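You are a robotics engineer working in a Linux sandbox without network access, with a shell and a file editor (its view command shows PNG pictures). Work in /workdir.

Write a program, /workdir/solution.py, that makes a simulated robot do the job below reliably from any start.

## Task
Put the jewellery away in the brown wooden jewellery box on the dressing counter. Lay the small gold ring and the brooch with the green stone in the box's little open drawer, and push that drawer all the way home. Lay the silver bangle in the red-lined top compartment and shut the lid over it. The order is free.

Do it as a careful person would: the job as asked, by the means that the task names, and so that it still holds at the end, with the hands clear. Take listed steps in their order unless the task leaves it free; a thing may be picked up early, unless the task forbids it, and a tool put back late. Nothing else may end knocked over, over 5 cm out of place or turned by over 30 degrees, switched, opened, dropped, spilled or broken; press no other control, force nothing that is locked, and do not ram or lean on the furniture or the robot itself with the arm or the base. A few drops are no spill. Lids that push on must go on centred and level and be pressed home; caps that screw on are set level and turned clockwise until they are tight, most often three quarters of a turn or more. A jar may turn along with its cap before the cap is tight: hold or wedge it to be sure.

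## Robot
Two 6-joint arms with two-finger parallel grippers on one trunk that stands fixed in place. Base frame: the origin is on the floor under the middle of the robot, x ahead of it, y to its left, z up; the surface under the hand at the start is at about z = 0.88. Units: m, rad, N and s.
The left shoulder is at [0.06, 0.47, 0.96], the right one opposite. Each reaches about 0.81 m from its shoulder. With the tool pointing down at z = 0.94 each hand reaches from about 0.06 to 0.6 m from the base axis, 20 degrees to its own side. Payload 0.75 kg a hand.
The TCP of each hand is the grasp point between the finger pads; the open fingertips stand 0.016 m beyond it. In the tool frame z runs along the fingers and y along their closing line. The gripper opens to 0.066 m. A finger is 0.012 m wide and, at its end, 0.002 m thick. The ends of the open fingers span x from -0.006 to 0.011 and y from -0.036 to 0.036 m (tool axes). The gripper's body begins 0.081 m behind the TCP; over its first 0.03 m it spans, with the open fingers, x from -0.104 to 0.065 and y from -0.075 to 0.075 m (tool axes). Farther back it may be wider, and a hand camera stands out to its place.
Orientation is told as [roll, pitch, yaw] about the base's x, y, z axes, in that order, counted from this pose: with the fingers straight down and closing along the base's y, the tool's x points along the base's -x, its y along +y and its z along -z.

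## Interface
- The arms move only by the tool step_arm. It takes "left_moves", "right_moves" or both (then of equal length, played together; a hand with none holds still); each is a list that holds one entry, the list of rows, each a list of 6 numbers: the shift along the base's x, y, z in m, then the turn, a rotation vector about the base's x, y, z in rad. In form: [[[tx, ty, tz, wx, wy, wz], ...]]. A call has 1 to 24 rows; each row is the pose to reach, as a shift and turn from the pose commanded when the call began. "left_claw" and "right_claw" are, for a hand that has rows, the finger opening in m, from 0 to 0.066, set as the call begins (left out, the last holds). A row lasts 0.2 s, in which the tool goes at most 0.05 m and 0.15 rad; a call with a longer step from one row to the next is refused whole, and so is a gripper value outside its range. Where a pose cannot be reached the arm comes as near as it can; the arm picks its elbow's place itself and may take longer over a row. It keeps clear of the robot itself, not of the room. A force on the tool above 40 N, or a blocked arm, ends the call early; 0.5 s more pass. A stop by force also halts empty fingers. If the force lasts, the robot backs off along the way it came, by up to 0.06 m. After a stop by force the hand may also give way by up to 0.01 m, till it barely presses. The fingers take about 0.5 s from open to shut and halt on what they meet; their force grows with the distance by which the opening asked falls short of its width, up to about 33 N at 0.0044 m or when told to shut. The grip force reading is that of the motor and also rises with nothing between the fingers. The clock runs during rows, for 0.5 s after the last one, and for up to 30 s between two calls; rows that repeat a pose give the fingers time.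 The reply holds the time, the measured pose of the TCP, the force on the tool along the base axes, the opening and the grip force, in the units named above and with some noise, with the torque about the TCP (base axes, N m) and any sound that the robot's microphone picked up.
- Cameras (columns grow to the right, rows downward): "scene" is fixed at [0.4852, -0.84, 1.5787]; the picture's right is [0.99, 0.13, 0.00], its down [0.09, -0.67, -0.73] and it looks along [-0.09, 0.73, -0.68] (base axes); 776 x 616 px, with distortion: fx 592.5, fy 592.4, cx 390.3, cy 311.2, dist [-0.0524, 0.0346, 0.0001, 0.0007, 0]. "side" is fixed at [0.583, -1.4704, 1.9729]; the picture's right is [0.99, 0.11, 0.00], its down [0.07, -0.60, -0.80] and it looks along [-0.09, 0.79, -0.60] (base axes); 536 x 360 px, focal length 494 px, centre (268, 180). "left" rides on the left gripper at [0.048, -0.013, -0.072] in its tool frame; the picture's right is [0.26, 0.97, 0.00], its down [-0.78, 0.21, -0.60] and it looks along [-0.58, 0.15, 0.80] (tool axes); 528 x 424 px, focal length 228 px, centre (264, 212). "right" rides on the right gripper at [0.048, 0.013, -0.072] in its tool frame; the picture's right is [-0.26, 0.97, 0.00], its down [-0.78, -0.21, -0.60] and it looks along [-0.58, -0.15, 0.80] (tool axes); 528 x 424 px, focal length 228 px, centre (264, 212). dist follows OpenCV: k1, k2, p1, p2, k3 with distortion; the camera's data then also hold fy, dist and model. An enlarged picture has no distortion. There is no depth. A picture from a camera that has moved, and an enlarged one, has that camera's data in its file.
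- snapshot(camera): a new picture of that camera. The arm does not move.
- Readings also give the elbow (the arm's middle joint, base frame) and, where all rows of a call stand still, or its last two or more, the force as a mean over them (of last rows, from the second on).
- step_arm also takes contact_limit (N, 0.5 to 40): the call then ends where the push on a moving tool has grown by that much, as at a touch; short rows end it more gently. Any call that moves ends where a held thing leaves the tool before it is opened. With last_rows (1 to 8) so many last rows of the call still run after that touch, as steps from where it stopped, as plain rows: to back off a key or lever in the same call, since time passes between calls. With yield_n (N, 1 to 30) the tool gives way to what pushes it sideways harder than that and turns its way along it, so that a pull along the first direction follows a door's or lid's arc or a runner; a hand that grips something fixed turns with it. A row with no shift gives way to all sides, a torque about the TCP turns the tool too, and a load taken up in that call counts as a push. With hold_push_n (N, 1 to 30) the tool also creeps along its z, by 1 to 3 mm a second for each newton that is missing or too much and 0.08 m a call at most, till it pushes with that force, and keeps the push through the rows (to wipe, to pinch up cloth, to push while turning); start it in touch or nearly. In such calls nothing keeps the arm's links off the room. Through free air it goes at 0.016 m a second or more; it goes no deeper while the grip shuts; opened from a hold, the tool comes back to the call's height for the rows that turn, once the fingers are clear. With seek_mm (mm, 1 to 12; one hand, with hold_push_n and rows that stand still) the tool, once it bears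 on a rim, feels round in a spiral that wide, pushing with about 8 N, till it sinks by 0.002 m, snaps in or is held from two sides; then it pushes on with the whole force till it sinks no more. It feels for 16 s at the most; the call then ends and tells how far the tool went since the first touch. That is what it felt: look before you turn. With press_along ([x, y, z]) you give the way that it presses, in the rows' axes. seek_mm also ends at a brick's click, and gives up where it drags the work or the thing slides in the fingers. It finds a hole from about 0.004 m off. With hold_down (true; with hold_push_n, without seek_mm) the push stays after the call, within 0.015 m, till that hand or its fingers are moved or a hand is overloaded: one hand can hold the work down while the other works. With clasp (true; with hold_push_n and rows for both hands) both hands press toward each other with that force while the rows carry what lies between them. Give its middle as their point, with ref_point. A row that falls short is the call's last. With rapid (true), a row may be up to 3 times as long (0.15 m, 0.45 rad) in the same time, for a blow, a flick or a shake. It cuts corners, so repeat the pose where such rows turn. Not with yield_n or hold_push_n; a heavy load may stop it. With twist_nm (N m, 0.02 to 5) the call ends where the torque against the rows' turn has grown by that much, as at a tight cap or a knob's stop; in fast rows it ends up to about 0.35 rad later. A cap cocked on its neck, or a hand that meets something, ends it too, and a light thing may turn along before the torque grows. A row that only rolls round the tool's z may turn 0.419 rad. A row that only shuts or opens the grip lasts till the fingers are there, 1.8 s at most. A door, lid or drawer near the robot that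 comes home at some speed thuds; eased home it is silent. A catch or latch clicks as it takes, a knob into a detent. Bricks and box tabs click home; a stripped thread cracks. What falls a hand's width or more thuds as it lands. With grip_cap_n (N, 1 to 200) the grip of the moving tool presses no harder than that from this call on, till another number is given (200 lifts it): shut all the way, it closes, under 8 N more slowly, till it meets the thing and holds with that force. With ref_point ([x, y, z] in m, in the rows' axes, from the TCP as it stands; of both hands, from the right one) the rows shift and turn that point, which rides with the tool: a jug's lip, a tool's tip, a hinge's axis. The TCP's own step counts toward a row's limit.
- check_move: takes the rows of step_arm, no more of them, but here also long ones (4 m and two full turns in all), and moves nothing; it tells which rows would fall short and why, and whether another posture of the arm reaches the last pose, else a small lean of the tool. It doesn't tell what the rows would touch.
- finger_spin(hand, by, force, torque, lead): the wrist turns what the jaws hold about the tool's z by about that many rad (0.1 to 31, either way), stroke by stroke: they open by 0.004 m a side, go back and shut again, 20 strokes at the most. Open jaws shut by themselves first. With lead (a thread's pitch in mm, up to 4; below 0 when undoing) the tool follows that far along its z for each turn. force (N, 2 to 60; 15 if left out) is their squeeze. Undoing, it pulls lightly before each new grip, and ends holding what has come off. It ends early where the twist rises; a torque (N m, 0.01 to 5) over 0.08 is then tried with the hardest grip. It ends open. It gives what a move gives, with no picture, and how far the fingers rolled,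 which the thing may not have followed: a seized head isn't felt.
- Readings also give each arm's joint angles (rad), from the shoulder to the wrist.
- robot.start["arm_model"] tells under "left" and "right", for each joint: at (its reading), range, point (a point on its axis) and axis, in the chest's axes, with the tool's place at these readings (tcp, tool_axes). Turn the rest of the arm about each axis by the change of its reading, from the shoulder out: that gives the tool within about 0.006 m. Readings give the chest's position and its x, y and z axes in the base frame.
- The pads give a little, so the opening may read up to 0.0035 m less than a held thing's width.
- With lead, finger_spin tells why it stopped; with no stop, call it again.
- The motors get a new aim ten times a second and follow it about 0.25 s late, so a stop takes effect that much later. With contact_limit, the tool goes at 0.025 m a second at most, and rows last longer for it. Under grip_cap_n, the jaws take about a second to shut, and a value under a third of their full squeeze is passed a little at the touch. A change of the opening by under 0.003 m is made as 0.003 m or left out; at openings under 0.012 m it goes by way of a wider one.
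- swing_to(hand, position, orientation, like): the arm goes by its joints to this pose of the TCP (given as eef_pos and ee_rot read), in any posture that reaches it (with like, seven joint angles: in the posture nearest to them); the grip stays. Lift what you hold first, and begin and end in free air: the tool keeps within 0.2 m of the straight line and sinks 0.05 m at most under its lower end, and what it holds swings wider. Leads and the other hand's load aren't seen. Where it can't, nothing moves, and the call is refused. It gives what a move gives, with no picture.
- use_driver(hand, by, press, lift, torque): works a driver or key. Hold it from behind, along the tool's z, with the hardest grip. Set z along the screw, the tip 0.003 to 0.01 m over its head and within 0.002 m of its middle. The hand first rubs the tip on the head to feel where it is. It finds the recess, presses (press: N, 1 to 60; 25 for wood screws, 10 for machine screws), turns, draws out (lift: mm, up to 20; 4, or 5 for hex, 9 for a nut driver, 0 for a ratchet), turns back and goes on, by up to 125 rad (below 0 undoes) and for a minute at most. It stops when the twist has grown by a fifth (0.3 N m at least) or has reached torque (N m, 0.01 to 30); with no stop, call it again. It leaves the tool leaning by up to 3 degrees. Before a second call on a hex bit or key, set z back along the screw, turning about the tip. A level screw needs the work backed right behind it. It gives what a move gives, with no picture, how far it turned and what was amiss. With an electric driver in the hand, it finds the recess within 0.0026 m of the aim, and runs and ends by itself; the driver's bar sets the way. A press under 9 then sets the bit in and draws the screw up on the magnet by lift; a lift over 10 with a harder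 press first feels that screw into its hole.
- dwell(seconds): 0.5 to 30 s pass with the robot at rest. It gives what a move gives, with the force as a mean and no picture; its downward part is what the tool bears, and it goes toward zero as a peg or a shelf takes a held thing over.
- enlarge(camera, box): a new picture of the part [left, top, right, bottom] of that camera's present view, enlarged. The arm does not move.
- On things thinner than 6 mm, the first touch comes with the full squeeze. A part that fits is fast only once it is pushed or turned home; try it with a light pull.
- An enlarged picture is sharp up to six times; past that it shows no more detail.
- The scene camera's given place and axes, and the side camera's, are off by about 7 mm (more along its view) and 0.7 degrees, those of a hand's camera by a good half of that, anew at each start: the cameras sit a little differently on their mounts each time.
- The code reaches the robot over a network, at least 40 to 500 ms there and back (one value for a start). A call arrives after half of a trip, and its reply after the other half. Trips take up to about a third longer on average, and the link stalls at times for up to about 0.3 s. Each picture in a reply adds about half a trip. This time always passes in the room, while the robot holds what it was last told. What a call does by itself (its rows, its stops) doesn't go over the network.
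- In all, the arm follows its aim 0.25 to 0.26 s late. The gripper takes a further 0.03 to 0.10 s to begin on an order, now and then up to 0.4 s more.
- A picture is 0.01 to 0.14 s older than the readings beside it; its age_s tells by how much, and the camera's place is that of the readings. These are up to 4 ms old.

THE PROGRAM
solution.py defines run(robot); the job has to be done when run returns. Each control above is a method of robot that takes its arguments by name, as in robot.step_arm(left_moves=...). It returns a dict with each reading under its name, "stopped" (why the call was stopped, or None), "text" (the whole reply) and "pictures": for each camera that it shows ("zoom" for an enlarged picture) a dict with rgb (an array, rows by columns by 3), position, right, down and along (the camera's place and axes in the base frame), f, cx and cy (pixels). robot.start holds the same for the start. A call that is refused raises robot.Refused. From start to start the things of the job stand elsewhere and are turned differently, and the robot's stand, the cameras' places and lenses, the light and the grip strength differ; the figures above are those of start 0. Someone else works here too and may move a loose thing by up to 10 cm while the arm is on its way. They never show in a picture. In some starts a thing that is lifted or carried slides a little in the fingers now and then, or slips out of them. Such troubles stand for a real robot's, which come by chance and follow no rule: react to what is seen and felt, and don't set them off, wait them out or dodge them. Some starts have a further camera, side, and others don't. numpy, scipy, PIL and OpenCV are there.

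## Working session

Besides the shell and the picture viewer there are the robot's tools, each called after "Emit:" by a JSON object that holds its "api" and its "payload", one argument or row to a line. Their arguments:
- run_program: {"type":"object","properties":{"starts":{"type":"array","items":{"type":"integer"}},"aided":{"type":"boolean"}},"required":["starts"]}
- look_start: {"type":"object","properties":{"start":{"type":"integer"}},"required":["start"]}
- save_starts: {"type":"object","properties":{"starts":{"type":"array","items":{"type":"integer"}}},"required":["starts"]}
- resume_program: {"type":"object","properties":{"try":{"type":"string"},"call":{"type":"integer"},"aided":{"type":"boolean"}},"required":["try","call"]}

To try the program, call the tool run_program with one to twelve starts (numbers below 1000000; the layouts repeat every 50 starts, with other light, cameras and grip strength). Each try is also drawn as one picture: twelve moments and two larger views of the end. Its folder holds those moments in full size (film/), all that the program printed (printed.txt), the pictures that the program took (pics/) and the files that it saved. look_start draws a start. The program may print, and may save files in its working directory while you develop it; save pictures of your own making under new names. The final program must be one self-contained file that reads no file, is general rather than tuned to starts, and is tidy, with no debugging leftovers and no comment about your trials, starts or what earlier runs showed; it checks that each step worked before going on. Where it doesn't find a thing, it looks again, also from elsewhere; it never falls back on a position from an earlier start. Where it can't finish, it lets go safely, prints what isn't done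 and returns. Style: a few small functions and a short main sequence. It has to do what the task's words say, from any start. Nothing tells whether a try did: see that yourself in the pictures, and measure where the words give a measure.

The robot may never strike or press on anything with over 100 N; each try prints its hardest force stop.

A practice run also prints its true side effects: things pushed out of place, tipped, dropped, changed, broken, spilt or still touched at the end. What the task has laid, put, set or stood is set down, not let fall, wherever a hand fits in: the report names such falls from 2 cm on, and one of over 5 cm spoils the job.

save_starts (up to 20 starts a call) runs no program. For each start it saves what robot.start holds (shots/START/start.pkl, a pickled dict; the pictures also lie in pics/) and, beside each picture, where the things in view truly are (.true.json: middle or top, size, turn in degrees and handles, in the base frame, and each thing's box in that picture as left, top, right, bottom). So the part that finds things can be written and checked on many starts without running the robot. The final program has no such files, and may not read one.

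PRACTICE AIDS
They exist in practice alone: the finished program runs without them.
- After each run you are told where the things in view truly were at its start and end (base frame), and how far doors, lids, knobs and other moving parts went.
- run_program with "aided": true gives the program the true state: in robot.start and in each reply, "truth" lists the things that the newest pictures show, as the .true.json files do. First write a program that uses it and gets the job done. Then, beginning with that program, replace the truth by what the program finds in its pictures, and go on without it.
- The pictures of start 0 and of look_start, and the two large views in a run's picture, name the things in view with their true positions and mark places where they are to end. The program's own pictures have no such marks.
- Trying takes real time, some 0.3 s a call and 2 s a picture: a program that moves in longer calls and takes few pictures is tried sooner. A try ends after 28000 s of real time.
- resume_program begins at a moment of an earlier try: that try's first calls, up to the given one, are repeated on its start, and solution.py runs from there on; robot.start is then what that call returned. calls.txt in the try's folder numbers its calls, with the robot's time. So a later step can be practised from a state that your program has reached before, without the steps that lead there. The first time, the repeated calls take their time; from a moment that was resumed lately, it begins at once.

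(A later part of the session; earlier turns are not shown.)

Emit:
{"api": "run_program", "payload": {
  "starts": [17,18,20,22,23,24,25,27,30,34,35,37],
  "aided": true
}}

```text
start 17: the program ran to its end; ended at 378 s after 229 calls; force stops 1, the hardest at 40 N; side effects: ring dish was pushed out of place; picture: runs/019_start17/film.png
truly, at the start (base frame, m): ring middle [0.525, -0.395, 0.887], turned 180.0 degrees; jewel box drawer top [0.289, 0.025, 0.891], turned 16.0 degrees; brooch middle [0.502, -0.357, 0.887], turned -160.0 degrees; jewellery box drawer middle [0.29, 0.025, 0.895], slid to 0.06 (shut 0.0, open 0.06); bangle middle [0.51, -0.46, 0.888], turned 180.0 degrees; jewel box top [0.272, 0.087, 0.919], turned 16.0 degrees; jewellery box lid middle [0.259, 0.133, 1.0], turned to 85.0 degrees (shut 0.0, open 85.0); jewellery box middle [0.272, 0.087, 0.914], turned 16.0 degrees; gel brush middle [0.472, -0.18, 0.888], turned -178.0 degrees; wax pot middle [0.515, 0.03, 0.908], turned -90.0 degrees; nail tip card middle [0.518, -0.14, 0.885], turned -90.0 degrees; nail gel pot middle [0.54, -0.235, 0.891], turned 180.0 degrees; wax warmer dial middle [0.572, 0.03, 0.91], turned to 0.0 degrees (shut 0.0, open 120.0); face cloth middle [0.515, 0.22, 0.886], its own corners [[0.562, 0.321, 0.883], [0.56, 0.319, 0.889], [0.553, 0.123, 0.889], [0.558, 0.122, 0.883]], 54% lying open; facial steamer switch middle [0.576, 0.216, 0.915], slid to 0.0 (shut 0.0, open 0.012); wax warmer lid middle [0.662, 0.03, 1.004], turned to -0.0 degrees (shut 0.0, open 105.0)
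truly, at the end (base frame, m): ring middle [0.527, -0.456, 0.887], turned 180.0 degrees; jewel box drawer top [0.289, 0.025, 0.891], turned 16.0 degrees; brooch middle [0.516, -0.423, 0.887], turned -159.0 degrees; jewellery box drawer middle [0.29, 0.025, 0.895], slid to 0.06 (shut 0.0, open 0.06); bangle middle [0.28, 0.09, 0.923], turned -98.0 degrees; jewel box top [0.272, 0.087, 0.919], turned 16.0 degrees; jewellery box lid middle [0.273, 0.084, 0.953], turned to -0.0 degrees (shut 0.0, open 85.0); rinse bowl middle [0.518, -0.645, 0.91], turned 180.0 degrees; heated roller middle [0.52, 0.46, 0.91], turned 180.0 degrees; hair dryer filter grille middle [0.51, 0.762, 0.924], turned to -0.0 degrees (shut 0.0, open 110.0); trinket dish middle [0.513, -0.478, 0.887], turned -90.0 degrees; toothpaste pump pump middle [0.515, -0.827, 1.027], slid to -0.0 (shut 0.0, open 0.012)
truly, parts that move: jewellery box drawer slides from 0 (shut) to 60 (open) mm: 60 at the start, 60 to 60 on the way, 60 at the end; jewellery box lid turns from 0 (shut) to 85 (open) degrees: 85 at the start, -0 to 85 on the way, -0 at the end; wax warmer dial turns from 0 (shut) to 120 (open) degrees: 0 at the start, 0 to 0 on the way, 0 at the end; facial steamer switch slides from 0 (shut) to 12 (open) mm: 0 at the start, 0 to 0 on the way, 0 at the end; wax warmer lid turns from 0 (shut) to 105 (open) degrees: -0 at the start, -0 to -0 on the way, -0 at the end; hair dryer filter grille turns from 0 (shut) to 110 (open) degrees: -0 at the start, -0 to -0 on the way, -0 at the end; ultrasonic start button slides from 0 (shut) to 3 (open) mm: -0 at the start, -0 to -0 on the way, -0 at the end; ultrasonic cleaner lid turns from 0 (shut) to 105 (open) degrees: -0 at the start, -0 to -0 on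 the way, -0 at the end
Trouble: the left arm was stopped: stopped in row 23 (left hand): the force on the tool passed its limit at 40 N (the readings are from after the stop); the commanded pose is now the measured one.
Trouble: the fingers missed the brooch.
Trouble: the fingers missed the brooch.
Trouble: the fingers missed the brooch.
Trouble: the fingers missed the brooch.
Trouble: the fingers missed the brooch.
Trouble: the fingers missed the brooch.
Not done: lay the brooch in the drawer; lay the ring in the drawer; shut the drawer.

start 18: the program ran to its end; ended at 483 s after 274 calls; force stops 0; side effects: none; picture: runs/019_start18/film.png
truly, at the start (base frame, m): ring middle [0.575, -0.195, 0.887], turned 180.0 degrees; jewel box drawer top [0.248, 0.173, 0.891], turned -95.0 degrees; brooch middle [0.552, -0.157, 0.887], turned -160.0 degrees; jewellery box drawer middle [0.248, 0.173, 0.895], slid to 0.06 (shut 0.0, open 0.06); bangle middle [0.56, -0.26, 0.888], turned -180.0 degrees; jewel box top [0.312, 0.167, 0.919], turned -95.0 degrees; jewellery box lid middle [0.36, 0.163, 1.0], turned to 85.0 degrees (shut 0.0, open 85.0); jewellery box middle [0.312, 0.167, 0.914], turned -95.0 degrees; wax pot middle [0.565, 0.23, 0.908], turned -90.0 degrees; gel brush middle [0.522, 0.02, 0.888], turned -178.0 degrees; nail tip card middle [0.568, 0.06, 0.885], turned -90.0 degrees; wax warmer dial middle [0.622, 0.23, 0.91], turned to 0.0 degrees (shut 0.0, open 120.0); nail gel pot middle [0.59, -0.035, 0.891], turned 180.0 degrees; trinket dish middle [0.56, -0.215, 0.887], turned -90.0 degrees; face cloth middle [0.564, 0.42, 0.886], its own corners [[0.611, 0.521, 0.883], [0.61, 0.52, 0.889], [0.602, 0.323, 0.889],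 [0.608, 0.322, 0.883]], 54% lying open; wax warmer lid middle [0.712, 0.23, 1.004], turned to -0.0 degrees (shut 0.0, open 105.0)
truly, at the end (base frame, m): ring middle [0.294, 0.149, 0.894], turned -136.0 degrees; jewel box drawer top [0.308, 0.167, 0.891], turned -95.0 degrees; brooch middle [0.303, 0.197, 0.894], turned -29.0 degrees; jewellery box drawer middle [0.307, 0.167, 0.895], slid to 0.001 (shut 0.0, open 0.06); bangle middle [0.311, 0.142, 0.923], turned -151.0 degrees; jewel box top [0.313, 0.167, 0.919], turned -95.0 degrees; jewellery box lid middle [0.31, 0.167, 0.953], turned to -0.0 degrees (shut 0.0, open 85.0); toothpaste pump pump middle [0.565, -0.627, 1.027], slid to -0.0 (shut 0.0, open 0.012)
truly, parts that move: jewellery box drawer slides from 0 (shut) to 60 (open) mm: 60 at the start, 1 to 60 on the way, 1 at the end; jewellery box lid turns from 0 (shut) to 85 (open) degrees: 85 at the start, -0 to 85 on the way, -0 at the end; wax warmer dial turns from 0 (shut) to 120 (open) degrees: 0 at the start, 0 to 0 on the way, 0 at the end; wax warmer lid turns from 0 (shut) to 105 (open) degrees: -0 at the start, -0 to -0 on the way, -0 at the end; toothpaste pump pump slides from 0 (shut) to 12 (open) mm: -0 at the start, -0 to -0 on the way, -0 at the end; ultrasonic start button slides from 0 (shut) to 3 (open) mm: -0 at the start, -0 to -0 on the way, -0 at the end; ultrasonic cleaner lid turns from 0 (shut) to 105 (open) degrees: -0 at the start, -0 to -0 on the way, -0 at the end; nail lamp button slides from 0 (shut) to 3 (open) mm: -0 at the start, -0 to -0 on the way, -0 at the end
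The jewellery is put away.

start 20: the program ran to its end; ended at 423 s after 251 calls; force stops 0; side effects: none; picture: runs/019_start20/film.png
truly, at the start (base frame, m): ring middle [0.675, -0.195, 0.887], turned 180.0 degrees; jewel box drawer top [0.352, 0.169, 0.891], turned -69.0 degrees; brooch middle [0.652, -0.157, 0.887], turned -160.0 degrees; jewellery box drawer middle [0.352, 0.169, 0.895], slid to 0.06 (shut 0.0, open 0.06); bangle middle [0.66, -0.26, 0.888], turned -180.0 degrees; jewel box top [0.412, 0.192, 0.919], turned -69.0 degrees; jewellery box lid middle [0.457, 0.209, 1.0], turned to 85.0 degrees (shut 0.0, open 85.0); jewellery box middle [0.412, 0.192, 0.914], turned -69.0 degrees; toothpaste pump pump middle [0.665, -0.627, 1.027], slid to -0.0 (shut 0.0, open 0.012); rinse bowl middle [0.668, -0.445, 0.91], turned -180.0 degrees
truly, at the end (base frame, m): ring middle [0.672, -0.189, 0.887], turned 178.0 degrees; jewel box drawer top [0.352, 0.169, 0.891], turned -69.0 degrees; brooch middle [0.354, 0.132, 0.894], turned -94.0 degrees; jewellery box drawer middle [0.352, 0.169, 0.895], slid to 0.06 (shut 0.0, open 0.06); bangle middle [0.415, 0.191, 0.923], turned -88.0 degrees; jewel box top [0.412, 0.192, 0.919], turned -69.0 degrees; jewellery box lid middle [0.409, 0.191, 0.953], turned to -0.0 degrees (shut 0.0, open 85.0)
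truly, parts that move: jewellery box drawer slides from 0 (shut) to 60 (open) mm: 60 at the start, 60 to 60 on the way, 60 at the end; jewellery box lid turns from 0 (shut) to 85 (open) degrees: 85 at the start, -0 to 85 on the way, -0 at the end; toothpaste pump pump slides from 0 (shut) to 12 (open) mm: -0 at the start, -0 to -0 on the way, -0 at the end; ultrasonic start button slides from 0 (shut) to 3 (open) mm: -0 at the start, -0 to -0 on the way, -0 at the end; ultrasonic cleaner lid turns from 0 (shut) to 105 (open) degrees: -0 at the start, -0 to -0 on the way, -0 at the end; nail lamp button slides from 0 (shut) to 3 (open) mm: -0 at the start, -0 to -0 on the way, -0 at the end; water flosser dial turns from 0 (shut) to 120 (open) degrees: 0 at the start, 0 to 0 on the way, 0 at the end; wax warmer dial turns from 0 (shut) to 120 (open) degrees: 0 at the start, 0 to 0 on the way, 0 at the end
Trouble: the fingers missed the ring.
Trouble: the fingers missed the ring.
Trouble: no hand can take the ring.
Trouble: the ring is not where it was.
Trouble: no hand can take the ring.
Trouble: the ring is not where it was.
Not done: lay the ring in the drawer; shut the drawer.

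start 22: the program ran to its end; ended at 404 s after 281 calls; force stops 0; side effects: none; picture: runs/019_start22/film.png
truly, at the start (base frame, m): ring middle [0.575, -0.195, 0.887], turned 180.0 degrees; jewel box drawer top [0.368, 0.218, 0.891], turned 122.0 degrees; brooch middle [0.552, -0.157, 0.887], turned -160.0 degrees; jewellery box drawer middle [0.369, 0.218, 0.895], slid to 0.06 (shut 0.0, open 0.06); bangle middle [0.56, -0.26, 0.888], turned -180.0 degrees; jewel box top [0.314, 0.184, 0.919], turned 122.0 degrees; jewellery box lid middle [0.274, 0.159, 1.0], turned to 85.0 degrees (shut 0.0, open 85.0); jewellery box middle [0.314, 0.184, 0.914], turned 122.0 degrees; toothpaste pump pump middle [0.565, -0.627, 1.027], slid to -0.0 (shut 0.0, open 0.012); wax pot middle [0.565, 0.23, 0.908], turned -90.0 degrees; rinse bowl middle [0.568, -0.445, 0.91], turned -180.0 degrees; toothpaste pump middle [0.57, -0.63, 0.943], turned -120.0 degrees; gel brush middle [0.522, 0.02, 0.888], turned -178.0 degrees; nail tip card middle [0.568, 0.06, 0.885], turned -90.0 degrees; night guard middle [0.582, -0.555, 0.885], turned -100.0 degrees; wax warmer dial middle [0.622, 0.23, 0.91], turned to 0.0 degrees (shut 0.0, open 120.0)
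truly, at the end (base frame, m): ring middle [0.317, 0.21, 0.894], turned 161.0 degrees; brooch middle [0.345, 0.171, 0.894], turned -173.0 degrees; jewellery box drawer middle [0.318, 0.187, 0.895], slid to 0.0 (shut 0.0, open 0.06); bangle middle [0.325, 0.159, 0.923], turned -161.0 degrees; jewel box top [0.314, 0.185, 0.919], turned 122.0 degrees; jewellery box lid middle [0.316, 0.186, 0.953], turned to -0.0 degrees (shut 0.0, open 85.0); toothpaste pump pump middle [0.565, -0.627, 1.027], slid to -0.0 (shut 0.0, open 0.012)
truly, parts that move: jewellery box drawer slides from 0 (shut) to 60 (open) mm: 60 at the start, -0 to 60 on the way, 0 at the end; jewellery box lid turns from 0 (shut) to 85 (open) degrees: 85 at the start, -0 to 85 on the way, -0 at the end; toothpaste pump pump slides from 0 (shut) to 12 (open) mm: -0 at the start, -0 to -0 on the way, -0 at the end; wax warmer dial turns from 0 (shut) to 120 (open) degrees: 0 at the start, 0 to 0 on the way, 0 at the end; wax warmer lid turns from 0 (shut) to 105 (open) degrees: -0 at the start, -0 to -0 on the way, -0 at the end; nail lamp button slides from 0 (shut) to 3 (open) mm: -0 at the start, -0 to -0 on the way, -0 at the end; ultrasonic start button slides from 0 (shut) to 3 (open) mm: -0 at the start, -0 to -0 on the way, -0 at the end; ultrasonic cleaner lid turns from 0 (shut) to 105 (open) degrees: -0 at the start, -0 to -0 on the way, -0 at the end
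Trouble: the drawer or the lid is not home.
The jewellery is put away.

start 23: the program ran to its end; ended at 455 s after 301 calls; force stops 0; side effects: none; picture: runs/019_start23/film.png
truly, at the start (base frame, m): ring middle [0.575, -0.195, 0.887], turned 180.0 degrees; jewel box drawer top [0.341, 0.232, 0.891], turned 157.0 degrees; brooch middle [0.552, -0.157, 0.887], turned -160.0 degrees; jewellery box drawer middle [0.341, 0.233, 0.895], slid to 0.06 (shut 0.0, open 0.06); bangle middle [0.56, -0.26, 0.888], turned -180.0 degrees; jewel box top [0.316, 0.173, 0.919], turned 157.0 degrees; jewellery box lid middle [0.298, 0.129, 1.0], turned to 85.0 degrees (shut 0.0, open 85.0); jewellery box middle [0.316, 0.173, 0.914], turned 157.0 degrees; toothpaste pump pump middle [0.565, -0.627, 1.027], slid to -0.0 (shut 0.0, open 0.012); rinse bowl middle [0.568, -0.445, 0.91], turned -180.0 degrees; wax pot middle [0.565, 0.23, 0.908], turned -90.0 degrees; toothpaste pump middle [0.57, -0.63, 0.943], turned -120.0 degrees; night guard middle [0.582, -0.555, 0.885], turned -100.0 degrees; gel brush middle [0.522, 0.02, 0.888], turned -178.0 degrees; wax warmer dial middle [0.622, 0.23, 0.91], turned to 0.0 degrees (shut 0.0, open 120.0); nail tip card middle [0.568, 0.06, 0.885], turned -90.0 degrees
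truly, at the end (base frame, m): ring middle [0.309, 0.182, 0.894], turned -143.0 degrees; jewel box drawer top [0.317, 0.176, 0.891], turned 157.0 degrees; brooch middle [0.354, 0.174, 0.894], turned -130.0 degrees; jewellery box drawer middle [0.318, 0.177, 0.895], slid to 0.0 (shut 0.0, open 0.06); bangle middle [0.336, 0.161, 0.923], turned -173.0 degrees; jewel box top [0.316, 0.173, 0.919], turned 157.0 degrees; jewellery box lid middle [0.317, 0.175, 0.953], turned to -0.0 degrees (shut 0.0, open 85.0); toothpaste pump pump middle [0.565, -0.627, 1.027], slid to -0.0 (shut 0.0, open 0.012); toothpaste pump middle [0.57, -0.63, 0.943], turned -120.0 degrees
truly, parts that move: jewellery box drawer slides from 0 (shut) to 60 (open) mm: 60 at the start, -0 to 60 on the way, 0 at the end; jewellery box lid turns from 0 (shut) to 85 (open) degrees: 85 at the start, -0 to 85 on the way, -0 at the end; toothpaste pump pump slides from 0 (shut) to 12 (open) mm: -0 at the start, -0 to -0 on the way, -0 at the end; wax warmer dial turns from 0 (shut) to 120 (open) degrees: 0 at the start, 0 to 0 on the way, 0 at the end; wax warmer lid turns from 0 (shut) to 105 (open) degrees: -0 at the start, -0 to -0 on the way, -0 at the end; nail lamp button slides from 0 (shut) to 3 (open) mm: -0 at the start, -0 to -0 on the way, -0 at the end; ultrasonic start button slides from 0 (shut) to 3 (open) mm: -0 at the start, -0 to -0 on the way, -0 at the end; ultrasonic cleaner lid turns from 0 (shut) to 105 (open) degrees: -0 at the start, -0 to -0 on the way, -0 at the end
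Trouble: the ring is not where it was.
The jewellery is put away.

start 24: the program ran to its end; ended at 756 s after 408 calls; force stops 0; side effects: none; picture: runs/019_start24/film.png
truly, at the start (base frame, m): ring middle [0.525, -0.395, 0.887], turned 180.0 degrees; jewel box drawer top [0.327, 0.033, 0.891], turned 57.0 degrees; brooch middle [0.502, -0.357, 0.887], turned -160.0 degrees; jewellery box drawer middle [0.327, 0.033, 0.895], slid to 0.06 (shut 0.0, open 0.06); bangle middle [0.51, -0.46, 0.888], turned -180.0 degrees; jewel box top [0.273, 0.068, 0.919], turned 57.0 degrees; jewellery box lid middle [0.233, 0.094, 1.0], turned to 85.0 degrees (shut 0.0, open 85.0); heated roller middle [0.52, 0.46, 0.91], turned -180.0 degrees; gel brush middle [0.472, -0.18, 0.888], turned -178.0 degrees; nail gel pot middle [0.54, -0.235, 0.891], turned 180.0 degrees; nail tip card middle [0.518, -0.14, 0.885], turned -90.0 degrees; heated roller middle [0.623, 0.467, 0.95], turned 180.0 degrees; straightener arm middle [0.585, 0.59, 0.926], turned to -0.0 degrees (shut 0.0, open 8.0); heated roller middle [0.623, 0.415, 0.95], turned 180.0 degrees; jewellery box middle [0.273, 0.068, 0.914], turned 57.0 degrees; heated roller middle [0.623, 0.363, 0.95], turned 180.0 degrees
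truly, at the end (base frame, m): ring middle [0.294, 0.075, 0.894], turned -75.0 degrees; jewel box drawer top [0.274, 0.065, 0.891], turned 58.0 degrees; brooch middle [0.272, 0.034, 0.894], turned -67.0 degrees; jewellery box drawer middle [0.275, 0.065, 0.895], slid to 0.0005 (shut 0.0, open 0.06); bangle middle [0.265, 0.07, 0.923], turned -62.0 degrees; jewel box top [0.271, 0.068, 0.919], turned 58.0 degrees; jewellery box lid middle [0.273, 0.066, 0.953], turned to -0.0 degrees (shut 0.0, open 85.0); rinse bowl middle [0.518, -0.645, 0.91], turned -180.0 degrees; toothpaste pump pump middle [0.515, -0.827, 1.027], slid to -0.0 (shut 0.0, open 0.012); hair dryer filter grille middle [0.51, 0.762, 0.924], turned to -0.0 degrees (shut 0.0, open 110.0); heated roller middle [0.52, 0.46, 0.91], turned -180.0 degrees; trinket dish middle [0.502, -0.407, 0.887], turned -89.0 degrees
truly, parts that move: jewellery box drawer slides from 0 (shut) to 60 (open) mm: 60 at the start, 0.5 to 60 on the way, 0.5 at the end; jewellery box lid turns from 0 (shut) to 85 (open) degrees: 85 at the start, -0 to 85 on the way, -0 at the end; straightener arm turns from 0 (shut) to 8 (open) degrees: -0 at the start, -0 to -0 on the way, -0 at the end; heated roller set lid turns from 0 (shut) to 95 (open) degrees: -0 at the start, -0 to -0 on the way, -0 at the end; hair dryer filter grille turns from 0 (shut) to 110 (open) degrees: -0 at the start, -0 to -0 on the way, -0 at the end; wax warmer dial turns from 0 (shut) to 120 (open) degrees: 0 at the start, 0 to 0 on the way, 0 at the end; wax warmer lid turns from 0 (shut) to 105 (open) degrees: -0 at the start, -0 to -0 on the way, -0 at the end; ultrasonic start button slides from 0 (shut) to 3 (open) mm: -0 at the start, -0 to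 -0 on the way, -0 at the end
Trouble: the drawer or the lid is not home.
Trouble: the drawer or the lid is not home.
Trouble: the drawer or the lid is not home.
Trouble: the drawer or the lid is not home.
Trouble: the drawer or the lid is not home.
Trouble: the drawer or the lid is not home.
Not done: shut the drawer.

start 25: the program ran to its end; ended at 378 s after 204 calls; force stops 0; side effects: none; picture: runs/019_start25/film.png
truly, at the start (base frame, m): ring middle [0.575, -0.295, 0.887], turned 180.0 degrees; jewel box drawer top [0.295, 0.133, 0.891], turned -54.0 degrees; brooch middle [0.552, -0.257, 0.887], turned -160.0 degrees; jewellery box drawer middle [0.295, 0.133, 0.895], slid to 0.06 (shut 0.0, open 0.06); bangle middle [0.56, -0.36, 0.888], turned -180.0 degrees; jewel box top [0.347, 0.171, 0.919], turned -54.0 degrees; jewellery box lid middle [0.386, 0.199, 1.0], turned to 85.0 degrees (shut 0.0, open 85.0); jewellery box middle [0.347, 0.171, 0.914], turned -54.0 degrees; toothpaste pump pump middle [0.565, -0.727, 1.027], slid to -0.0 (shut 0.0, open 0.012); toothpaste pump middle [0.57, -0.73, 0.943], turned -120.0 degrees; wax pot middle [0.565, 0.13, 0.908], turned -90.0 degrees; rinse bowl middle [0.568, -0.545, 0.91], turned -180.0 degrees; night guard middle [0.582, -0.655, 0.885], turned -100.0 degrees; wax warmer dial middle [0.622, 0.13, 0.91], turned to 0.0 degrees (shut 0.0, open 120.0); gel brush middle [0.522, -0.08, 0.888], turned -178.0 degrees; nail tip card middle [0.568, -0.04, 0.885], turned -90.0 degrees
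truly, at the end (base frame, m): ring middle [0.351, 0.149, 0.894], turned -155.0 degrees; brooch middle [0.322, 0.19, 0.894], turned -175.0 degrees; jewellery box drawer middle [0.345, 0.171, 0.895], slid to 0.0 (shut 0.0, open 0.06); bangle middle [0.352, 0.174, 0.923], turned -83.0 degrees; jewel box top [0.349, 0.173, 0.919], turned -55.0 degrees; jewellery box lid middle [0.347, 0.172, 0.953], turned to -0.0 degrees (shut 0.0, open 85.0); toothpaste pump pump middle [0.565, -0.727, 1.027], slid to -0.0 (shut 0.0, open 0.012); heated roller middle [0.57, 0.56, 0.91], turned -180.0 degrees
truly, parts that move: jewellery box drawer slides from 0 (shut) to 60 (open) mm: 60 at the start, -0 to 60 on the way, 0 at the end; jewellery box lid turns from 0 (shut) to 85 (open) degrees: 85 at the start, -0 to 85 on the way, -0 at the end; toothpaste pump pump slides from 0 (shut) to 12 (open) mm: -0 at the start, -0 to -0 on the way, -0 at the end; wax warmer dial turns from 0 (shut) to 120 (open) degrees: 0 at the start, 0 to 0 on the way, 0 at the end; wax warmer lid turns from 0 (shut) to 105 (open) degrees: -0 at the start, -0 to -0 on the way, -0 at the end; facial steamer switch slides from 0 (shut) to 12 (open) mm: 0 at the start, 0 to 0 on the way, 0 at the end; ultrasonic start button slides from 0 (shut) to 3 (open) mm: -0 at the start, -0 to -0 on the way, -0 at the end; ultrasonic cleaner lid turns from 0 (shut) to 105 (open) degrees: -0 at the start, -0 to -0 on the way, -0 at the end
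The jewellery is put away.

start 27: the program ran to its end; ended at 445 s after 249 calls; force stops 0; side effects: none; picture: runs/019_start27/film.png
truly, at the start (base frame, m): ring middle [0.525, -0.345, 0.887], turned 180.0 degrees; jewel box drawer top [0.284, 0.117, 0.891], turned -111.0 degrees; brooch middle [0.502, -0.307, 0.887], turned -160.0 degrees; jewellery box drawer middle [0.284, 0.117, 0.895], slid to 0.06 (shut 0.0, open 0.06); bangle middle [0.51, -0.41, 0.888], turned 180.0 degrees; jewel box top [0.344, 0.094, 0.919], turned -111.0 degrees; jewellery box lid middle [0.389, 0.076, 1.0], turned to 85.0 degrees (shut 0.0, open 85.0); jewellery box middle [0.344, 0.094, 0.914], turned -111.0 degrees; gel brush middle [0.472, -0.13, 0.888], turned -178.0 degrees; wax pot middle [0.515, 0.08, 0.908], turned -90.0 degrees; nail tip card middle [0.518, -0.09, 0.885], turned -90.0 degrees; wax warmer dial middle [0.572, 0.08, 0.91], turned to 0.0 degrees (shut 0.0, open 120.0); nail gel pot middle [0.54, -0.185, 0.891], turned 180.0 degrees; face cloth middle [0.515, 0.27, 0.886], its own corners [[0.562, 0.371, 0.883], [0.56, 0.369, 0.889], [0.553, 0.173, 0.889], [0.558, 0.172, 0.883]], 54% lying open; wax warmer lid middle [0.662, 0.08, 1.004], turned to -0.0 degrees (shut 0.0, open 105.0); facial steamer switch middle [0.576, 0.266, 0.915], slid to 0.0 (shut 0.0, open 0.012)
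truly, at the end (base frame, m): ring middle [0.337, 0.108, 0.894], turned -174.0 degrees; jewel box drawer top [0.341, 0.094, 0.891], turned -111.0 degrees; brooch middle [0.323, 0.064, 0.894], turned -100.0 degrees; jewellery box drawer middle [0.341, 0.095, 0.895], slid to 0.0 (shut 0.0, open 0.06); bangle middle [0.335, 0.07, 0.923], turned -138.0 degrees; jewel box top [0.345, 0.093, 0.919], turned -111.0 degrees; jewellery box lid middle [0.342, 0.094, 0.953], turned to -0.0 degrees (shut 0.0, open 85.0); heated roller middle [0.52, 0.51, 0.91], turned 180.0 degrees; rinse bowl middle [0.518, -0.595, 0.91], turned 180.0 degrees; toothpaste pump pump middle [0.515, -0.777, 1.027], slid to -0.0 (shut 0.0, open 0.012)
truly, parts that move: jewellery box drawer slides from 0 (shut) to 60 (open) mm: 60 at the start, -0 to 60 on the way, 0 at the end; jewellery box lid turns from 0 (shut) to 85 (open) degrees: 85 at the start, -0 to 85 on the way, -0 at the end; wax warmer dial turns from 0 (shut) to 120 (open) degrees: 0 at the start, 0 to 0 on the way, 0 at the end; wax warmer lid turns from 0 (shut) to 105 (open) degrees: -0 at the start, -0 to -0 on the way, -0 at the end; facial steamer switch slides from 0 (shut) to 12 (open) mm: 0 at the start, 0 to 0 on the way, 0 at the end; toothpaste pump pump slides from 0 (shut) to 12 (open) mm: -0 at the start, -0 to -0 on the way, -0 at the end; ultrasonic start button slides from 0 (shut) to 3 (open) mm: -0 at the start, -0 to -0 on the way, -0 at the end; ultrasonic cleaner lid turns from 0 (shut) to 105 (open) degrees: -0 at the start, -0 to -0 on the way, -0 at the end
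The jewellery is put away.

start 30: the program ran to its end; ended at 426 s after 271 calls; force stops 0; side effects: none; picture: runs/019_start30/film.png
truly, at the start (base frame, m): ring middle [0.575, -0.195, 0.887], turned 180.0 degrees; jewel box drawer top [0.35, 0.181, 0.891], turned -156.0 degrees; brooch middle [0.552, -0.157, 0.887], turned -160.0 degrees; jewellery box drawer middle [0.349, 0.182, 0.895], slid to 0.06 (shut 0.0, open 0.06); bangle middle [0.56, -0.26, 0.888], turned -180.0 degrees; jewel box top [0.376, 0.123, 0.919], turned -156.0 degrees; jewellery box lid middle [0.396, 0.079, 1.0], turned to 85.0 degrees (shut 0.0, open 85.0); jewellery box middle [0.376, 0.123, 0.914], turned -156.0 degrees; toothpaste pump pump middle [0.565, -0.627, 1.027], slid to -0.0 (shut 0.0, open 0.012); rinse bowl middle [0.568, -0.445, 0.91], turned -180.0 degrees; wax pot middle [0.565, 0.23, 0.908], turned -90.0 degrees; toothpaste pump middle [0.57, -0.63, 0.943], turned -120.0 degrees; night guard middle [0.582, -0.555, 0.885], turned -100.0 degrees; gel brush middle [0.522, 0.02, 0.888], turned -178.0 degrees; nail tip card middle [0.568, 0.06, 0.885], turned -90.0 degrees; face cloth middle [0.564, 0.42, 0.886], its own corners [[0.611, 0.521, 0.883], [0.61, 0.52, 0.889], [0.602, 0.323, 0.889], [0.608, 0.322, 0.883]], 54% lying open
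truly, at the end (base frame, m): ring middle [0.35, 0.133, 0.894], turned -170.0 degrees; jewel box drawer top [0.375, 0.127, 0.891], turned -156.0 degrees; brooch middle [0.395, 0.15, 0.894], turned -165.0 degrees; jewellery box drawer middle [0.374, 0.127, 0.895], slid to 0.0 (shut 0.0, open 0.06); bangle middle [0.401, 0.131, 0.923], turned -168.0 degrees; jewel box top [0.376, 0.123, 0.919], turned -156.0 degrees; jewellery box lid middle [0.375, 0.126, 0.953], turned to -0.0 degrees (shut 0.0, open 85.0); toothpaste pump pump middle [0.565, -0.627, 1.027], slid to -0.0 (shut 0.0, open 0.012); toothpaste pump middle [0.57, -0.63, 0.943], turned -120.0 degrees
truly, parts that move: jewellery box drawer slides from 0 (shut) to 60 (open) mm: 60 at the start, -0 to 60 on the way, 0 at the end; jewellery box lid turns from 0 (shut) to 85 (open) degrees: 85 at the start, -0 to 85 on the way, -0 at the end; toothpaste pump pump slides from 0 (shut) to 12 (open) mm: -0 at the start, -0 to -0 on the way, -0 at the end; wax warmer lid turns from 0 (shut) to 105 (open) degrees: -0 at the start, -0 to -0 on the way, -0 at the end; nail lamp button slides from 0 (shut) to 3 (open) mm: -0 at the start, -0 to -0 on the way, -0 at the end; ultrasonic start button slides from 0 (shut) to 3 (open) mm: -0 at the start, -0 to -0 on the way, -0 at the end; ultrasonic cleaner lid turns from 0 (shut) to 105 (open) degrees: -0 at the start, -0 to -0 on the way, -0 at the end; water flosser dial turns from 0 (shut) to 120 (open) degrees: 0 at the start, 0 to 0 on the way, 0 at the end
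The jewellery is put away.

start 34: the program ran to its end; ended at 747 s after 447 calls; force stops 0; side effects: ring was let fall 3 cm into its place; picture: runs/019_start34/film.png
truly, at the start (base frame, m): ring middle [0.525, -0.395, 0.887], turned 180.0 degrees; jewel box drawer top [0.33, 0.104, 0.891], turned -86.0 degrees; brooch middle [0.502, -0.357, 0.887], turned -160.0 degrees; jewellery box drawer middle [0.33, 0.104, 0.895], slid to 0.06 (shut 0.0, open 0.06); bangle middle [0.51, -0.46, 0.888], turned -180.0 degrees; jewel box top [0.394, 0.108, 0.919], turned -86.0 degrees; jewellery box lid middle [0.442, 0.111, 1.0], turned to 85.0 degrees (shut 0.0, open 85.0); jewellery box middle [0.394, 0.108, 0.914], turned -86.0 degrees; wax pot middle [0.515, 0.03, 0.908], turned -90.0 degrees; gel brush middle [0.472, -0.18, 0.888], turned -178.0 degrees; nail tip card middle [0.518, -0.14, 0.885], turned -90.0 degrees; face cloth middle [0.514, 0.22, 0.886], its own corners [[0.561, 0.321, 0.883], [0.56, 0.32, 0.889], [0.552, 0.123, 0.889], [0.558, 0.122, 0.883]], 54% lying open; wax warmer dial middle [0.572, 0.03, 0.91], turned to 0.0 degrees (shut 0.0, open 120.0); nail gel pot middle [0.54, -0.235, 0.891], turned 180.0 degrees; facial steamer switch middle [0.576, 0.216, 0.915], slid to 0.0 (shut 0.0, open 0.012); wax warmer lid middle [0.662, 0.03, 1.004], turned to -0.0 degrees (shut 0.0, open 105.0)
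truly, at the end (base frame, m): ring middle [0.317, 0.025, 0.892], turned -177.0 degrees; jewel box drawer top [0.33, 0.104, 0.891], turned -86.0 degrees; brooch middle [0.321, 0.076, 0.894], turned -107.0 degrees; jewellery box drawer middle [0.33, 0.104, 0.895], slid to 0.06 (shut 0.0, open 0.06); bangle middle [0.397, 0.108, 0.923], turned -102.0 degrees; jewel box top [0.394, 0.108, 0.919], turned -86.0 degrees; jewellery box lid middle [0.391, 0.108, 0.953], turned to -0.0 degrees (shut 0.0, open 85.0); rinse bowl middle [0.518, -0.645, 0.91], turned -180.0 degrees; heated roller middle [0.52, 0.46, 0.91], turned -180.0 degrees; hair dryer filter grille middle [0.51, 0.762, 0.924], turned to -0.0 degrees (shut 0.0, open 110.0); toothpaste pump pump middle [0.515, -0.827, 1.027], slid to -0.0 (shut 0.0, open 0.012); trinket dish middle [0.51, -0.42, 0.887], turned -89.0 degrees
truly, parts that move: jewellery box drawer slides from 0 (shut) to 60 (open) mm: 60 at the start, 60 to 60 on the way, 60 at the end; jewellery box lid turns from 0 (shut) to 85 (open) degrees: 85 at the start, -0 to 85 on the way, -0 at the end; wax warmer dial turns from 0 (shut) to 120 (open) degrees: 0 at the start, 0 to 0 on the way, 0 at the end; facial steamer switch slides from 0 (shut) to 12 (open) mm: 0 at the start, 0 to 0 on the way, 0 at the end; wax warmer lid turns from 0 (shut) to 105 (open) degrees: -0 at the start, -0 to -0 on the way, -0 at the end; hair dryer filter grille turns from 0 (shut) to 110 (open) degrees: -0 at the start, -0 to -0 on the way, -0 at the end; toothpaste pump pump slides from 0 (shut) to 12 (open) mm: -0 at the start, -0 to -0 on the way, -0 at the end; ultrasonic start button slides from 0 (shut) to 3 (open) mm: -0 at the start, -0 to -0 on the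 way, -0 at the end
Trouble: the right arm was stopped: stopped in row 23 (right hand): the held thing left the tool; the commanded pose is now the measured one.
Trouble: the ring is not to be seen.
Trouble: the ring is not to be seen.
Trouble: the ring is not to be seen.
Trouble: the ring is not to be seen.
Trouble: the ring is not to be seen.
Not done: lay the ring in the drawer; shut the drawer.

start 35: the program ran to its end; ended at 770 s after 372 calls; force stops 3, the hardest at 40 N; side effects: none; picture: runs/019_start35/film.png
truly, at the start (base frame, m): ring middle [0.525, -0.345, 0.887], turned 180.0 degrees; jewel box drawer top [0.385, 0.033, 0.891], turned 21.0 degrees; brooch middle [0.502, -0.307, 0.887], turned -160.0 degrees; jewellery box drawer middle [0.385, 0.033, 0.895], slid to 0.06 (shut 0.0, open 0.06); bangle middle [0.51, -0.41, 0.888], turned 180.0 degrees; jewel box top [0.362, 0.093, 0.919], turned 21.0 degrees; jewellery box lid middle [0.345, 0.137, 1.0], turned to 85.0 degrees (shut 0.0, open 85.0); jewellery box middle [0.362, 0.093, 0.914], turned 21.0 degrees; gel brush middle [0.472, -0.13, 0.888], turned -178.0 degrees; wax pot middle [0.515, 0.08, 0.908], turned -90.0 degrees; nail gel pot middle [0.54, -0.185, 0.891], turned 180.0 degrees; nail tip card middle [0.518, -0.09, 0.885], turned -90.0 degrees; nail lamp button middle [0.64, -0.17, 0.969], slid to -0.0 (shut 0.0, open 0.003); wax warmer dial middle [0.572, 0.08, 0.91], turned to 0.0 degrees (shut 0.0, open 120.0); trinket dish middle [0.51, -0.365, 0.887], turned -90.0 degrees; face cloth middle [0.515, 0.27, 0.886], its own corners [[0.562, 0.371, 0.883], [0.56, 0.369, 0.889], [0.553, 0.173, 0.889], [0.558, 0.172, 0.883]], 54% lying open
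truly, at the end (base frame, m): ring middle [0.344, 0.071, 0.894], turned -96.0 degrees; brooch middle [0.394, 0.099, 0.894], turned -96.0 degrees; jewellery box drawer middle [0.367, 0.094, 0.895], slid to 0.0 (shut 0.0, open 0.06); jewel box top [0.365, 0.098, 0.919], turned 24.0 degrees; jewellery box lid middle [0.366, 0.095, 0.953], turned to -0.0 degrees (shut 0.0, open 85.0); heated roller middle [0.52, 0.51, 0.91], turned 180.0 degrees; toothpaste pump pump middle [0.515, -0.777, 1.027], slid to -0.0 (shut 0.0, open 0.012); rinse bowl middle [0.518, -0.595, 0.91], turned 180.0 degrees
truly, parts that move: jewellery box drawer slides from 0 (shut) to 60 (open) mm: 60 at the start, -0 to 60 on the way, 0 at the end; jewellery box lid turns from 0 (shut) to 85 (open) degrees: 85 at the start, -0 to 85 on the way, -0 at the end; nail lamp button slides from 0 (shut) to 3 (open) mm: -0 at the start, -0 to -0 on the way, -0 at the end; wax warmer dial turns from 0 (shut) to 120 (open) degrees: 0 at the start, 0 to 0 on the way, 0 at the end; toothpaste pump pump slides from 0 (shut) to 12 (open) mm: -0 at the start, -0 to -0 on the way, -0 at the end; wax warmer lid turns from 0 (shut) to 105 (open) degrees: -0 at the start, -0 to -0 on the way, -0 at the end; ultrasonic cleaner lid turns from 0 (shut) to 105 (open) degrees: -0 at the start, -0 to -0 on the way, -0 at the end; water flosser dial turns from 0 (shut) to 120 (open) degrees: 0 at the start, 0 to 0 on the way, 0 at the end
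Trouble: the drawer or the lid is not home.
Trouble: the drawer or the lid is not home.
Trouble: the drawer or the lid is not home.
Trouble: the right arm was stopped: stopped in row 1 (right hand): the force on the tool passed its limit at 40 N (the readings are from after the stop); the commanded pose is now the measured one.
Trouble: the right arm was stopped: stopped in row 1 (right hand): the force on the tool passed its limit at 40 N (the readings are from after the stop); the commanded pose is now the measured one.
Trouble: the right arm was stopped: stopped in row 1 (right hand): the force on the tool passed its limit at 40 N (the readings are from after the stop); the commanded pose is now the measured one.
Not done: shut the drawer.

start 37: the program ran to its end; ended at 408 s after 223 calls; force stops 0; side effects: none; picture: runs/019_start37/film.png
truly, at the start (base frame, m): ring middle [0.575, -0.295, 0.887], turned 180.0 degrees; jewel box drawer top [0.276, 0.129, 0.892], turned -53.0 degrees; brooch middle [0.552, -0.257, 0.887], turned -160.0 degrees; jewellery box drawer middle [0.275, 0.129, 0.895], slid to 0.06 (shut 0.0, open 0.06); bangle middle [0.56, -0.36, 0.888], turned -180.0 degrees; jewel box top [0.327, 0.168, 0.919], turned -53.0 degrees; jewellery box lid middle [0.365, 0.197, 1.0], turned to 85.0 degrees (shut 0.0, open 85.0); jewellery box middle [0.327, 0.168, 0.914], turned -53.0 degrees; gel brush middle [0.522, -0.08, 0.888], turned -178.0 degrees; wax pot middle [0.565, 0.13, 0.908], turned -90.0 degrees; nail tip card middle [0.568, -0.04, 0.885], turned -90.0 degrees; nail gel pot middle [0.59, -0.135, 0.891], turned 180.0 degrees; wax warmer dial middle [0.622, 0.13, 0.91], turned to 0.0 degrees (shut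 0.0, open 120.0)
truly, at the end (base frame, m): ring middle [0.33, 0.147, 0.894], turned -149.0 degrees; jewel box drawer top [0.324, 0.165, 0.891], turned -53.0 degrees; brooch middle [0.3, 0.184, 0.894], turned -172.0 degrees; jewellery box drawer middle [0.323, 0.165, 0.895], slid to 0.0 (shut 0.0, open 0.06); bangle middle [0.346, 0.148, 0.923], turned -143.0 degrees; jewel box top [0.327, 0.168, 0.919], turned -53.0 degrees; jewellery box lid middle [0.325, 0.166, 0.953], turned to -0.0 degrees (shut 0.0, open 85.0); toothpaste pump pump middle [0.565, -0.727, 1.027], slid to -0.0 (shut 0.0, open 0.012)
truly, parts that move: jewellery box drawer slides from 0 (shut) to 60 (open) mm: 60 at the start, -0 to 60 on the way, 0 at the end; jewellery box lid turns from 0 (shut) to 85 (open) degrees: 85 at the start, -0 to 85 on the way, -0 at the end; wax warmer dial turns from 0 (shut) to 120 (open) degrees: 0 at the start, 0 to 0 on the way, 0 at the end; ultrasonic start button slides from 0 (shut) to 3 (open) mm: -0 at the start, -0 to -0 on the way, -0 at the end; ultrasonic cleaner lid turns from 0 (shut) to 105 (open) degrees: -0 at the start, -0 to -0 on the way, -0 at the end; nail lamp button slides from 0 (shut) to 3 (open) mm: -0 at the start, -0 to -0 on the way, -0 at the end; water flosser dial turns from 0 (shut) to 120 (open) degrees: 0 at the start, 0 to 0 on the way, 0 at the end; make-up unit top drawer slides from 0 (shut) to 420 (open) mm: 0 at the start, 0 to 0 on the way, 0 at the end
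The jewellery is put away.
```

```bash
cd /workdir
grep -v ' mv ' runs/019_start17/trace.txt | awk '$1<=120' | cut -c1-190
```

```text
  5   9.1 survey [267.2  96.6] yaw 286.3 drawer 59.3 lid 85.0 [0.96] T [272.  87.] 286.0 0.06 85.0
  9  18.2   see_box r [0.93] dtip [ -4.7   5.7 -11.9] [267.3  96.5] yaw 286.4 drawer 59.3 lid 85.0 T [272.  87.] 286.0 0.06 85.0
 12  23.0   cand bangle [(0.75, [510, -450, 882]), (0.33, [531, -214, 882])] T [ 510. -460.  888.]
 12  23.0   cand brooch [(0.99, [499, -344, 882])] T [ 502. -357.  887.]
 12  23.0   cand ring [(0.98, [523, -383, 882]), (0.18, [501, -338, 882])] T [ 525. -395.  887.]
 13  23.0   sight bangle [-0.   2.2  0. ] [(0.93, [510, -448, 886])] T [ 510. -460.  888.] tilt 0 
 13  23.0 TAKE right bangle [ 509.7 -447.5  882. ] 32.0 (yaw -150 roll 0 pitch 15)
 16  32.6   sight bangle [  0.1 -12.5   0. ] [(0.88, [510, -460, 886])] T [ 510. -460.  888.] tilt 0 
 18  34.0   sight bangle [ 0.3 -0.9  0. ] [(0.9, [510, -461, 886])] T [ 510. -460.  888.] tilt 0 
 27  42.5   touch off -5.7
 28  42.5   sight bangle [ 3.  -2.7  0. ] [(0.78, [513, -464, 881])] T [ 511. -462.  888.] tilt 0 
 29  44.1     grip 0.0073 32.0
 30  45.6 took [-0.3 32.  -3.3] 0.0073
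 30  45.6 LAY right [267.3  96.5 919. ] local [ 0.  0. 39.] (yaw -75 roll 0 pitch 22) askew 7
 33  53.2   sight bangle [ 7.  -7.3  0. ] [(0.69, [7, -7, 0])] T [271.  93. 988.] tilt 7 
 33  53.2   see_box r [0.7, 0.7, 0.0] dtip [-7.6  0.9  0.1] [268.5  95.7] yaw 286.4 drawer 59.3 lid 85.0 T [272.  87.] 286.0 0.06 85.0
 35  56.0   sight bangle [ 5.4 -8.2  0. ] [(0.67, [5, -8, 0])] T [279.  90. 972.] tilt 6 
 35  56.0   see_box r [0.77] dtip [ 0.2 -0.1  0.1] [268.4  95.8] yaw 286.4 drawer 59.3 lid 85.0 T [272.  87.] 286.0 0.06 85.0
 43  73.9   see_box l [0.9] dtip [0.9 9.9 5.7] [268.4  95.9] yaw 286.3 drawer 59.7 lid 85.0 T [272.  87.] 286.0 0.06 85.0
 46  76.9   see_box l [0.94] dtip [-1.  -0.6 -0.7] [268.7  96.1] yaw 286.4 drawer 59.9 lid 85.0 T [272.  87.] 286.0 0.06 85.0
 46  76.9   cand bangle [(0.85, [277, 101, 919]), (0.18, [162, 187, 882])] T [280.  90. 923.]
 46  76.9   cand brooch [(0.22, [151, 177, 882]), (0.1, [340, 247, 882])] T [ 502. -358.  887.]
 46  76.9   cand ring [(0.08, [225, 159, 882])] T [ 525. -396.  887.]
 47  76.9   sight bangle [ 0.8 -1.   0. ] [(0.94, [278, 100, 924])] T [280.  90. 923.] tilt 0 
 47  76.9 LID left 0.0 (yaw -164 roll -15 pitch 22)
 53  96.1 TROUBLE in send the left arm was stopped: stopped in row 23 (left hand): the force on the tool passed its limit at 40 N (the readings are from after the stop); the commanded pose i
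 58 106.3 survey [267.5  97.9] yaw 286.0 drawer 60.0 lid 0.0 [0.38, 0.04, 0.74, 0.02, 0.16, 0.04, 0.75, 0.02, 0.21, 0.06, 0.67, 0.02, 0.2, 0.04, 0.67, 0.04, 0.31, 0.04, 0.94, 0.03, 0.38, 0.0
 61 117.0   cand brooch [(1.0, [494, -342, 882])] T [ 502. -358.  887.]
 61 117.0   cand ring [(0.99, [518, -381, 882]), (0.11, [499, -348, 882])] T [ 525. -396.  887.]
 62 117.0   sight brooch [-0.   0.3  0. ] [(1.0, [494, -342, 885])] T [ 502. -358.  887.] tilt 0 
 62 117.0 TAKE right brooch [ 494.2 -342.2  882. ] 0.0 (yaw 60 roll 0 pitch -15)
 65 125.8   sight brooch [ -8.4 -10.7   0. ] [(1.0, [486, -353, 885])] T [ 502. -358.  887.] tilt 0 
 67 127.4   sight brooch [-0.1  0.   0. ] [(1.0, [486, -353, 885])] T [ 502. -358.  887.] tilt 0 
 74 134.1   touch off 4.5
 75 134.1   sight brooch [-2.4 -2.8  0. ] [(1.0, [483, -356, 890])] T [ 503. -357.  887.] tilt 0 
 83 142.0   touch off 0.0
 84 142.0   sight brooch [-0.1  0.4  0. ] [(1.0, [483, -355, 890])] T [ 503. -357.  887.] tilt 0 
 85 143.7     grip 0.0 24.7
 86 145.8 TROUBLE in take the fingers missed the brooch
 90 152.3 survey [267.6  97.9] yaw 286.0 drawer 60.0 lid 0.0 [0.94, 0.02, 0.73, 0.03, 0.16, 0.05, 0.71, 0.03, 0.2, 0.04, 0.66, 0.03, 0.2, 0.04, 0.67, 0.03, 0.3, 0.04, 0.94, 0.02, 0.39, 0.04]
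 93 165.6   cand brooch [(1.0, [519, -355, 882])] T [ 521. -369.  887.]
 93 165.6   cand ring [(0.98, [541, -395, 882]), (0.14, [525, -359, 882])] T [ 543. -409.  887.]
 94 165.6   sight brooch [-0.7  0.1  0. ] [(1.0, [519, -355, 885])] T [ 521. -369.  887.] tilt 0 
 94 165.6 TAKE right brooch [ 518.6 -354.6  882. ] 0.0 (yaw -135 roll 0 pitch 15)
 97 175.3   sight brooch [  6.2 -12.1   0. ] [(0.97, [525, -367, 885])] T [ 521. -369.  887.] tilt 0 
 99 176.7   sight brooch [ 0.1 -1.   0. ] [(0.96, [525, -368, 885])] T [ 521. -369.  887.] tilt 0 
107 184.1   touch off -0.3
108 184.1   sight brooch [2.3 1.4 0. ] [(0.78, [527, -366, 885])] T [ 522. -368.  887.] tilt 0 
109 185.7     grip 0.0 25.2
110 187.8 TROUBLE in take the fingers missed the brooch
114 194.6 survey [267.5  97.8] yaw 286.0 drawer 60.0 lid 0.0 [0.95, 0.03, 0.74, 0.02, 0.16, 0.04, 0.74, 0.01, 0.2, 0.06, 0.67, 0.03, 0.2, 0.05, 0.68, 0.03, 0.31, 0.03, 0.95, 0.03, 0.39, 0.04
117 209.4   see_box r [0.93] dtip [ -4.3   5.9 -13.8] [267.6  97.7] yaw 286.1 drawer 60.0 lid 0.0 T [272.  87.] 286.0 0.06 -0.0
120 214.3   cand brooch [(0.99, [521, -357, 882])] T [ 520. -365.  887.]
120 214.3   cand ring [(0.98, [544, -401, 882]), (0.15, [521, -350, 882])] T [ 543. -409.  887.]
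```

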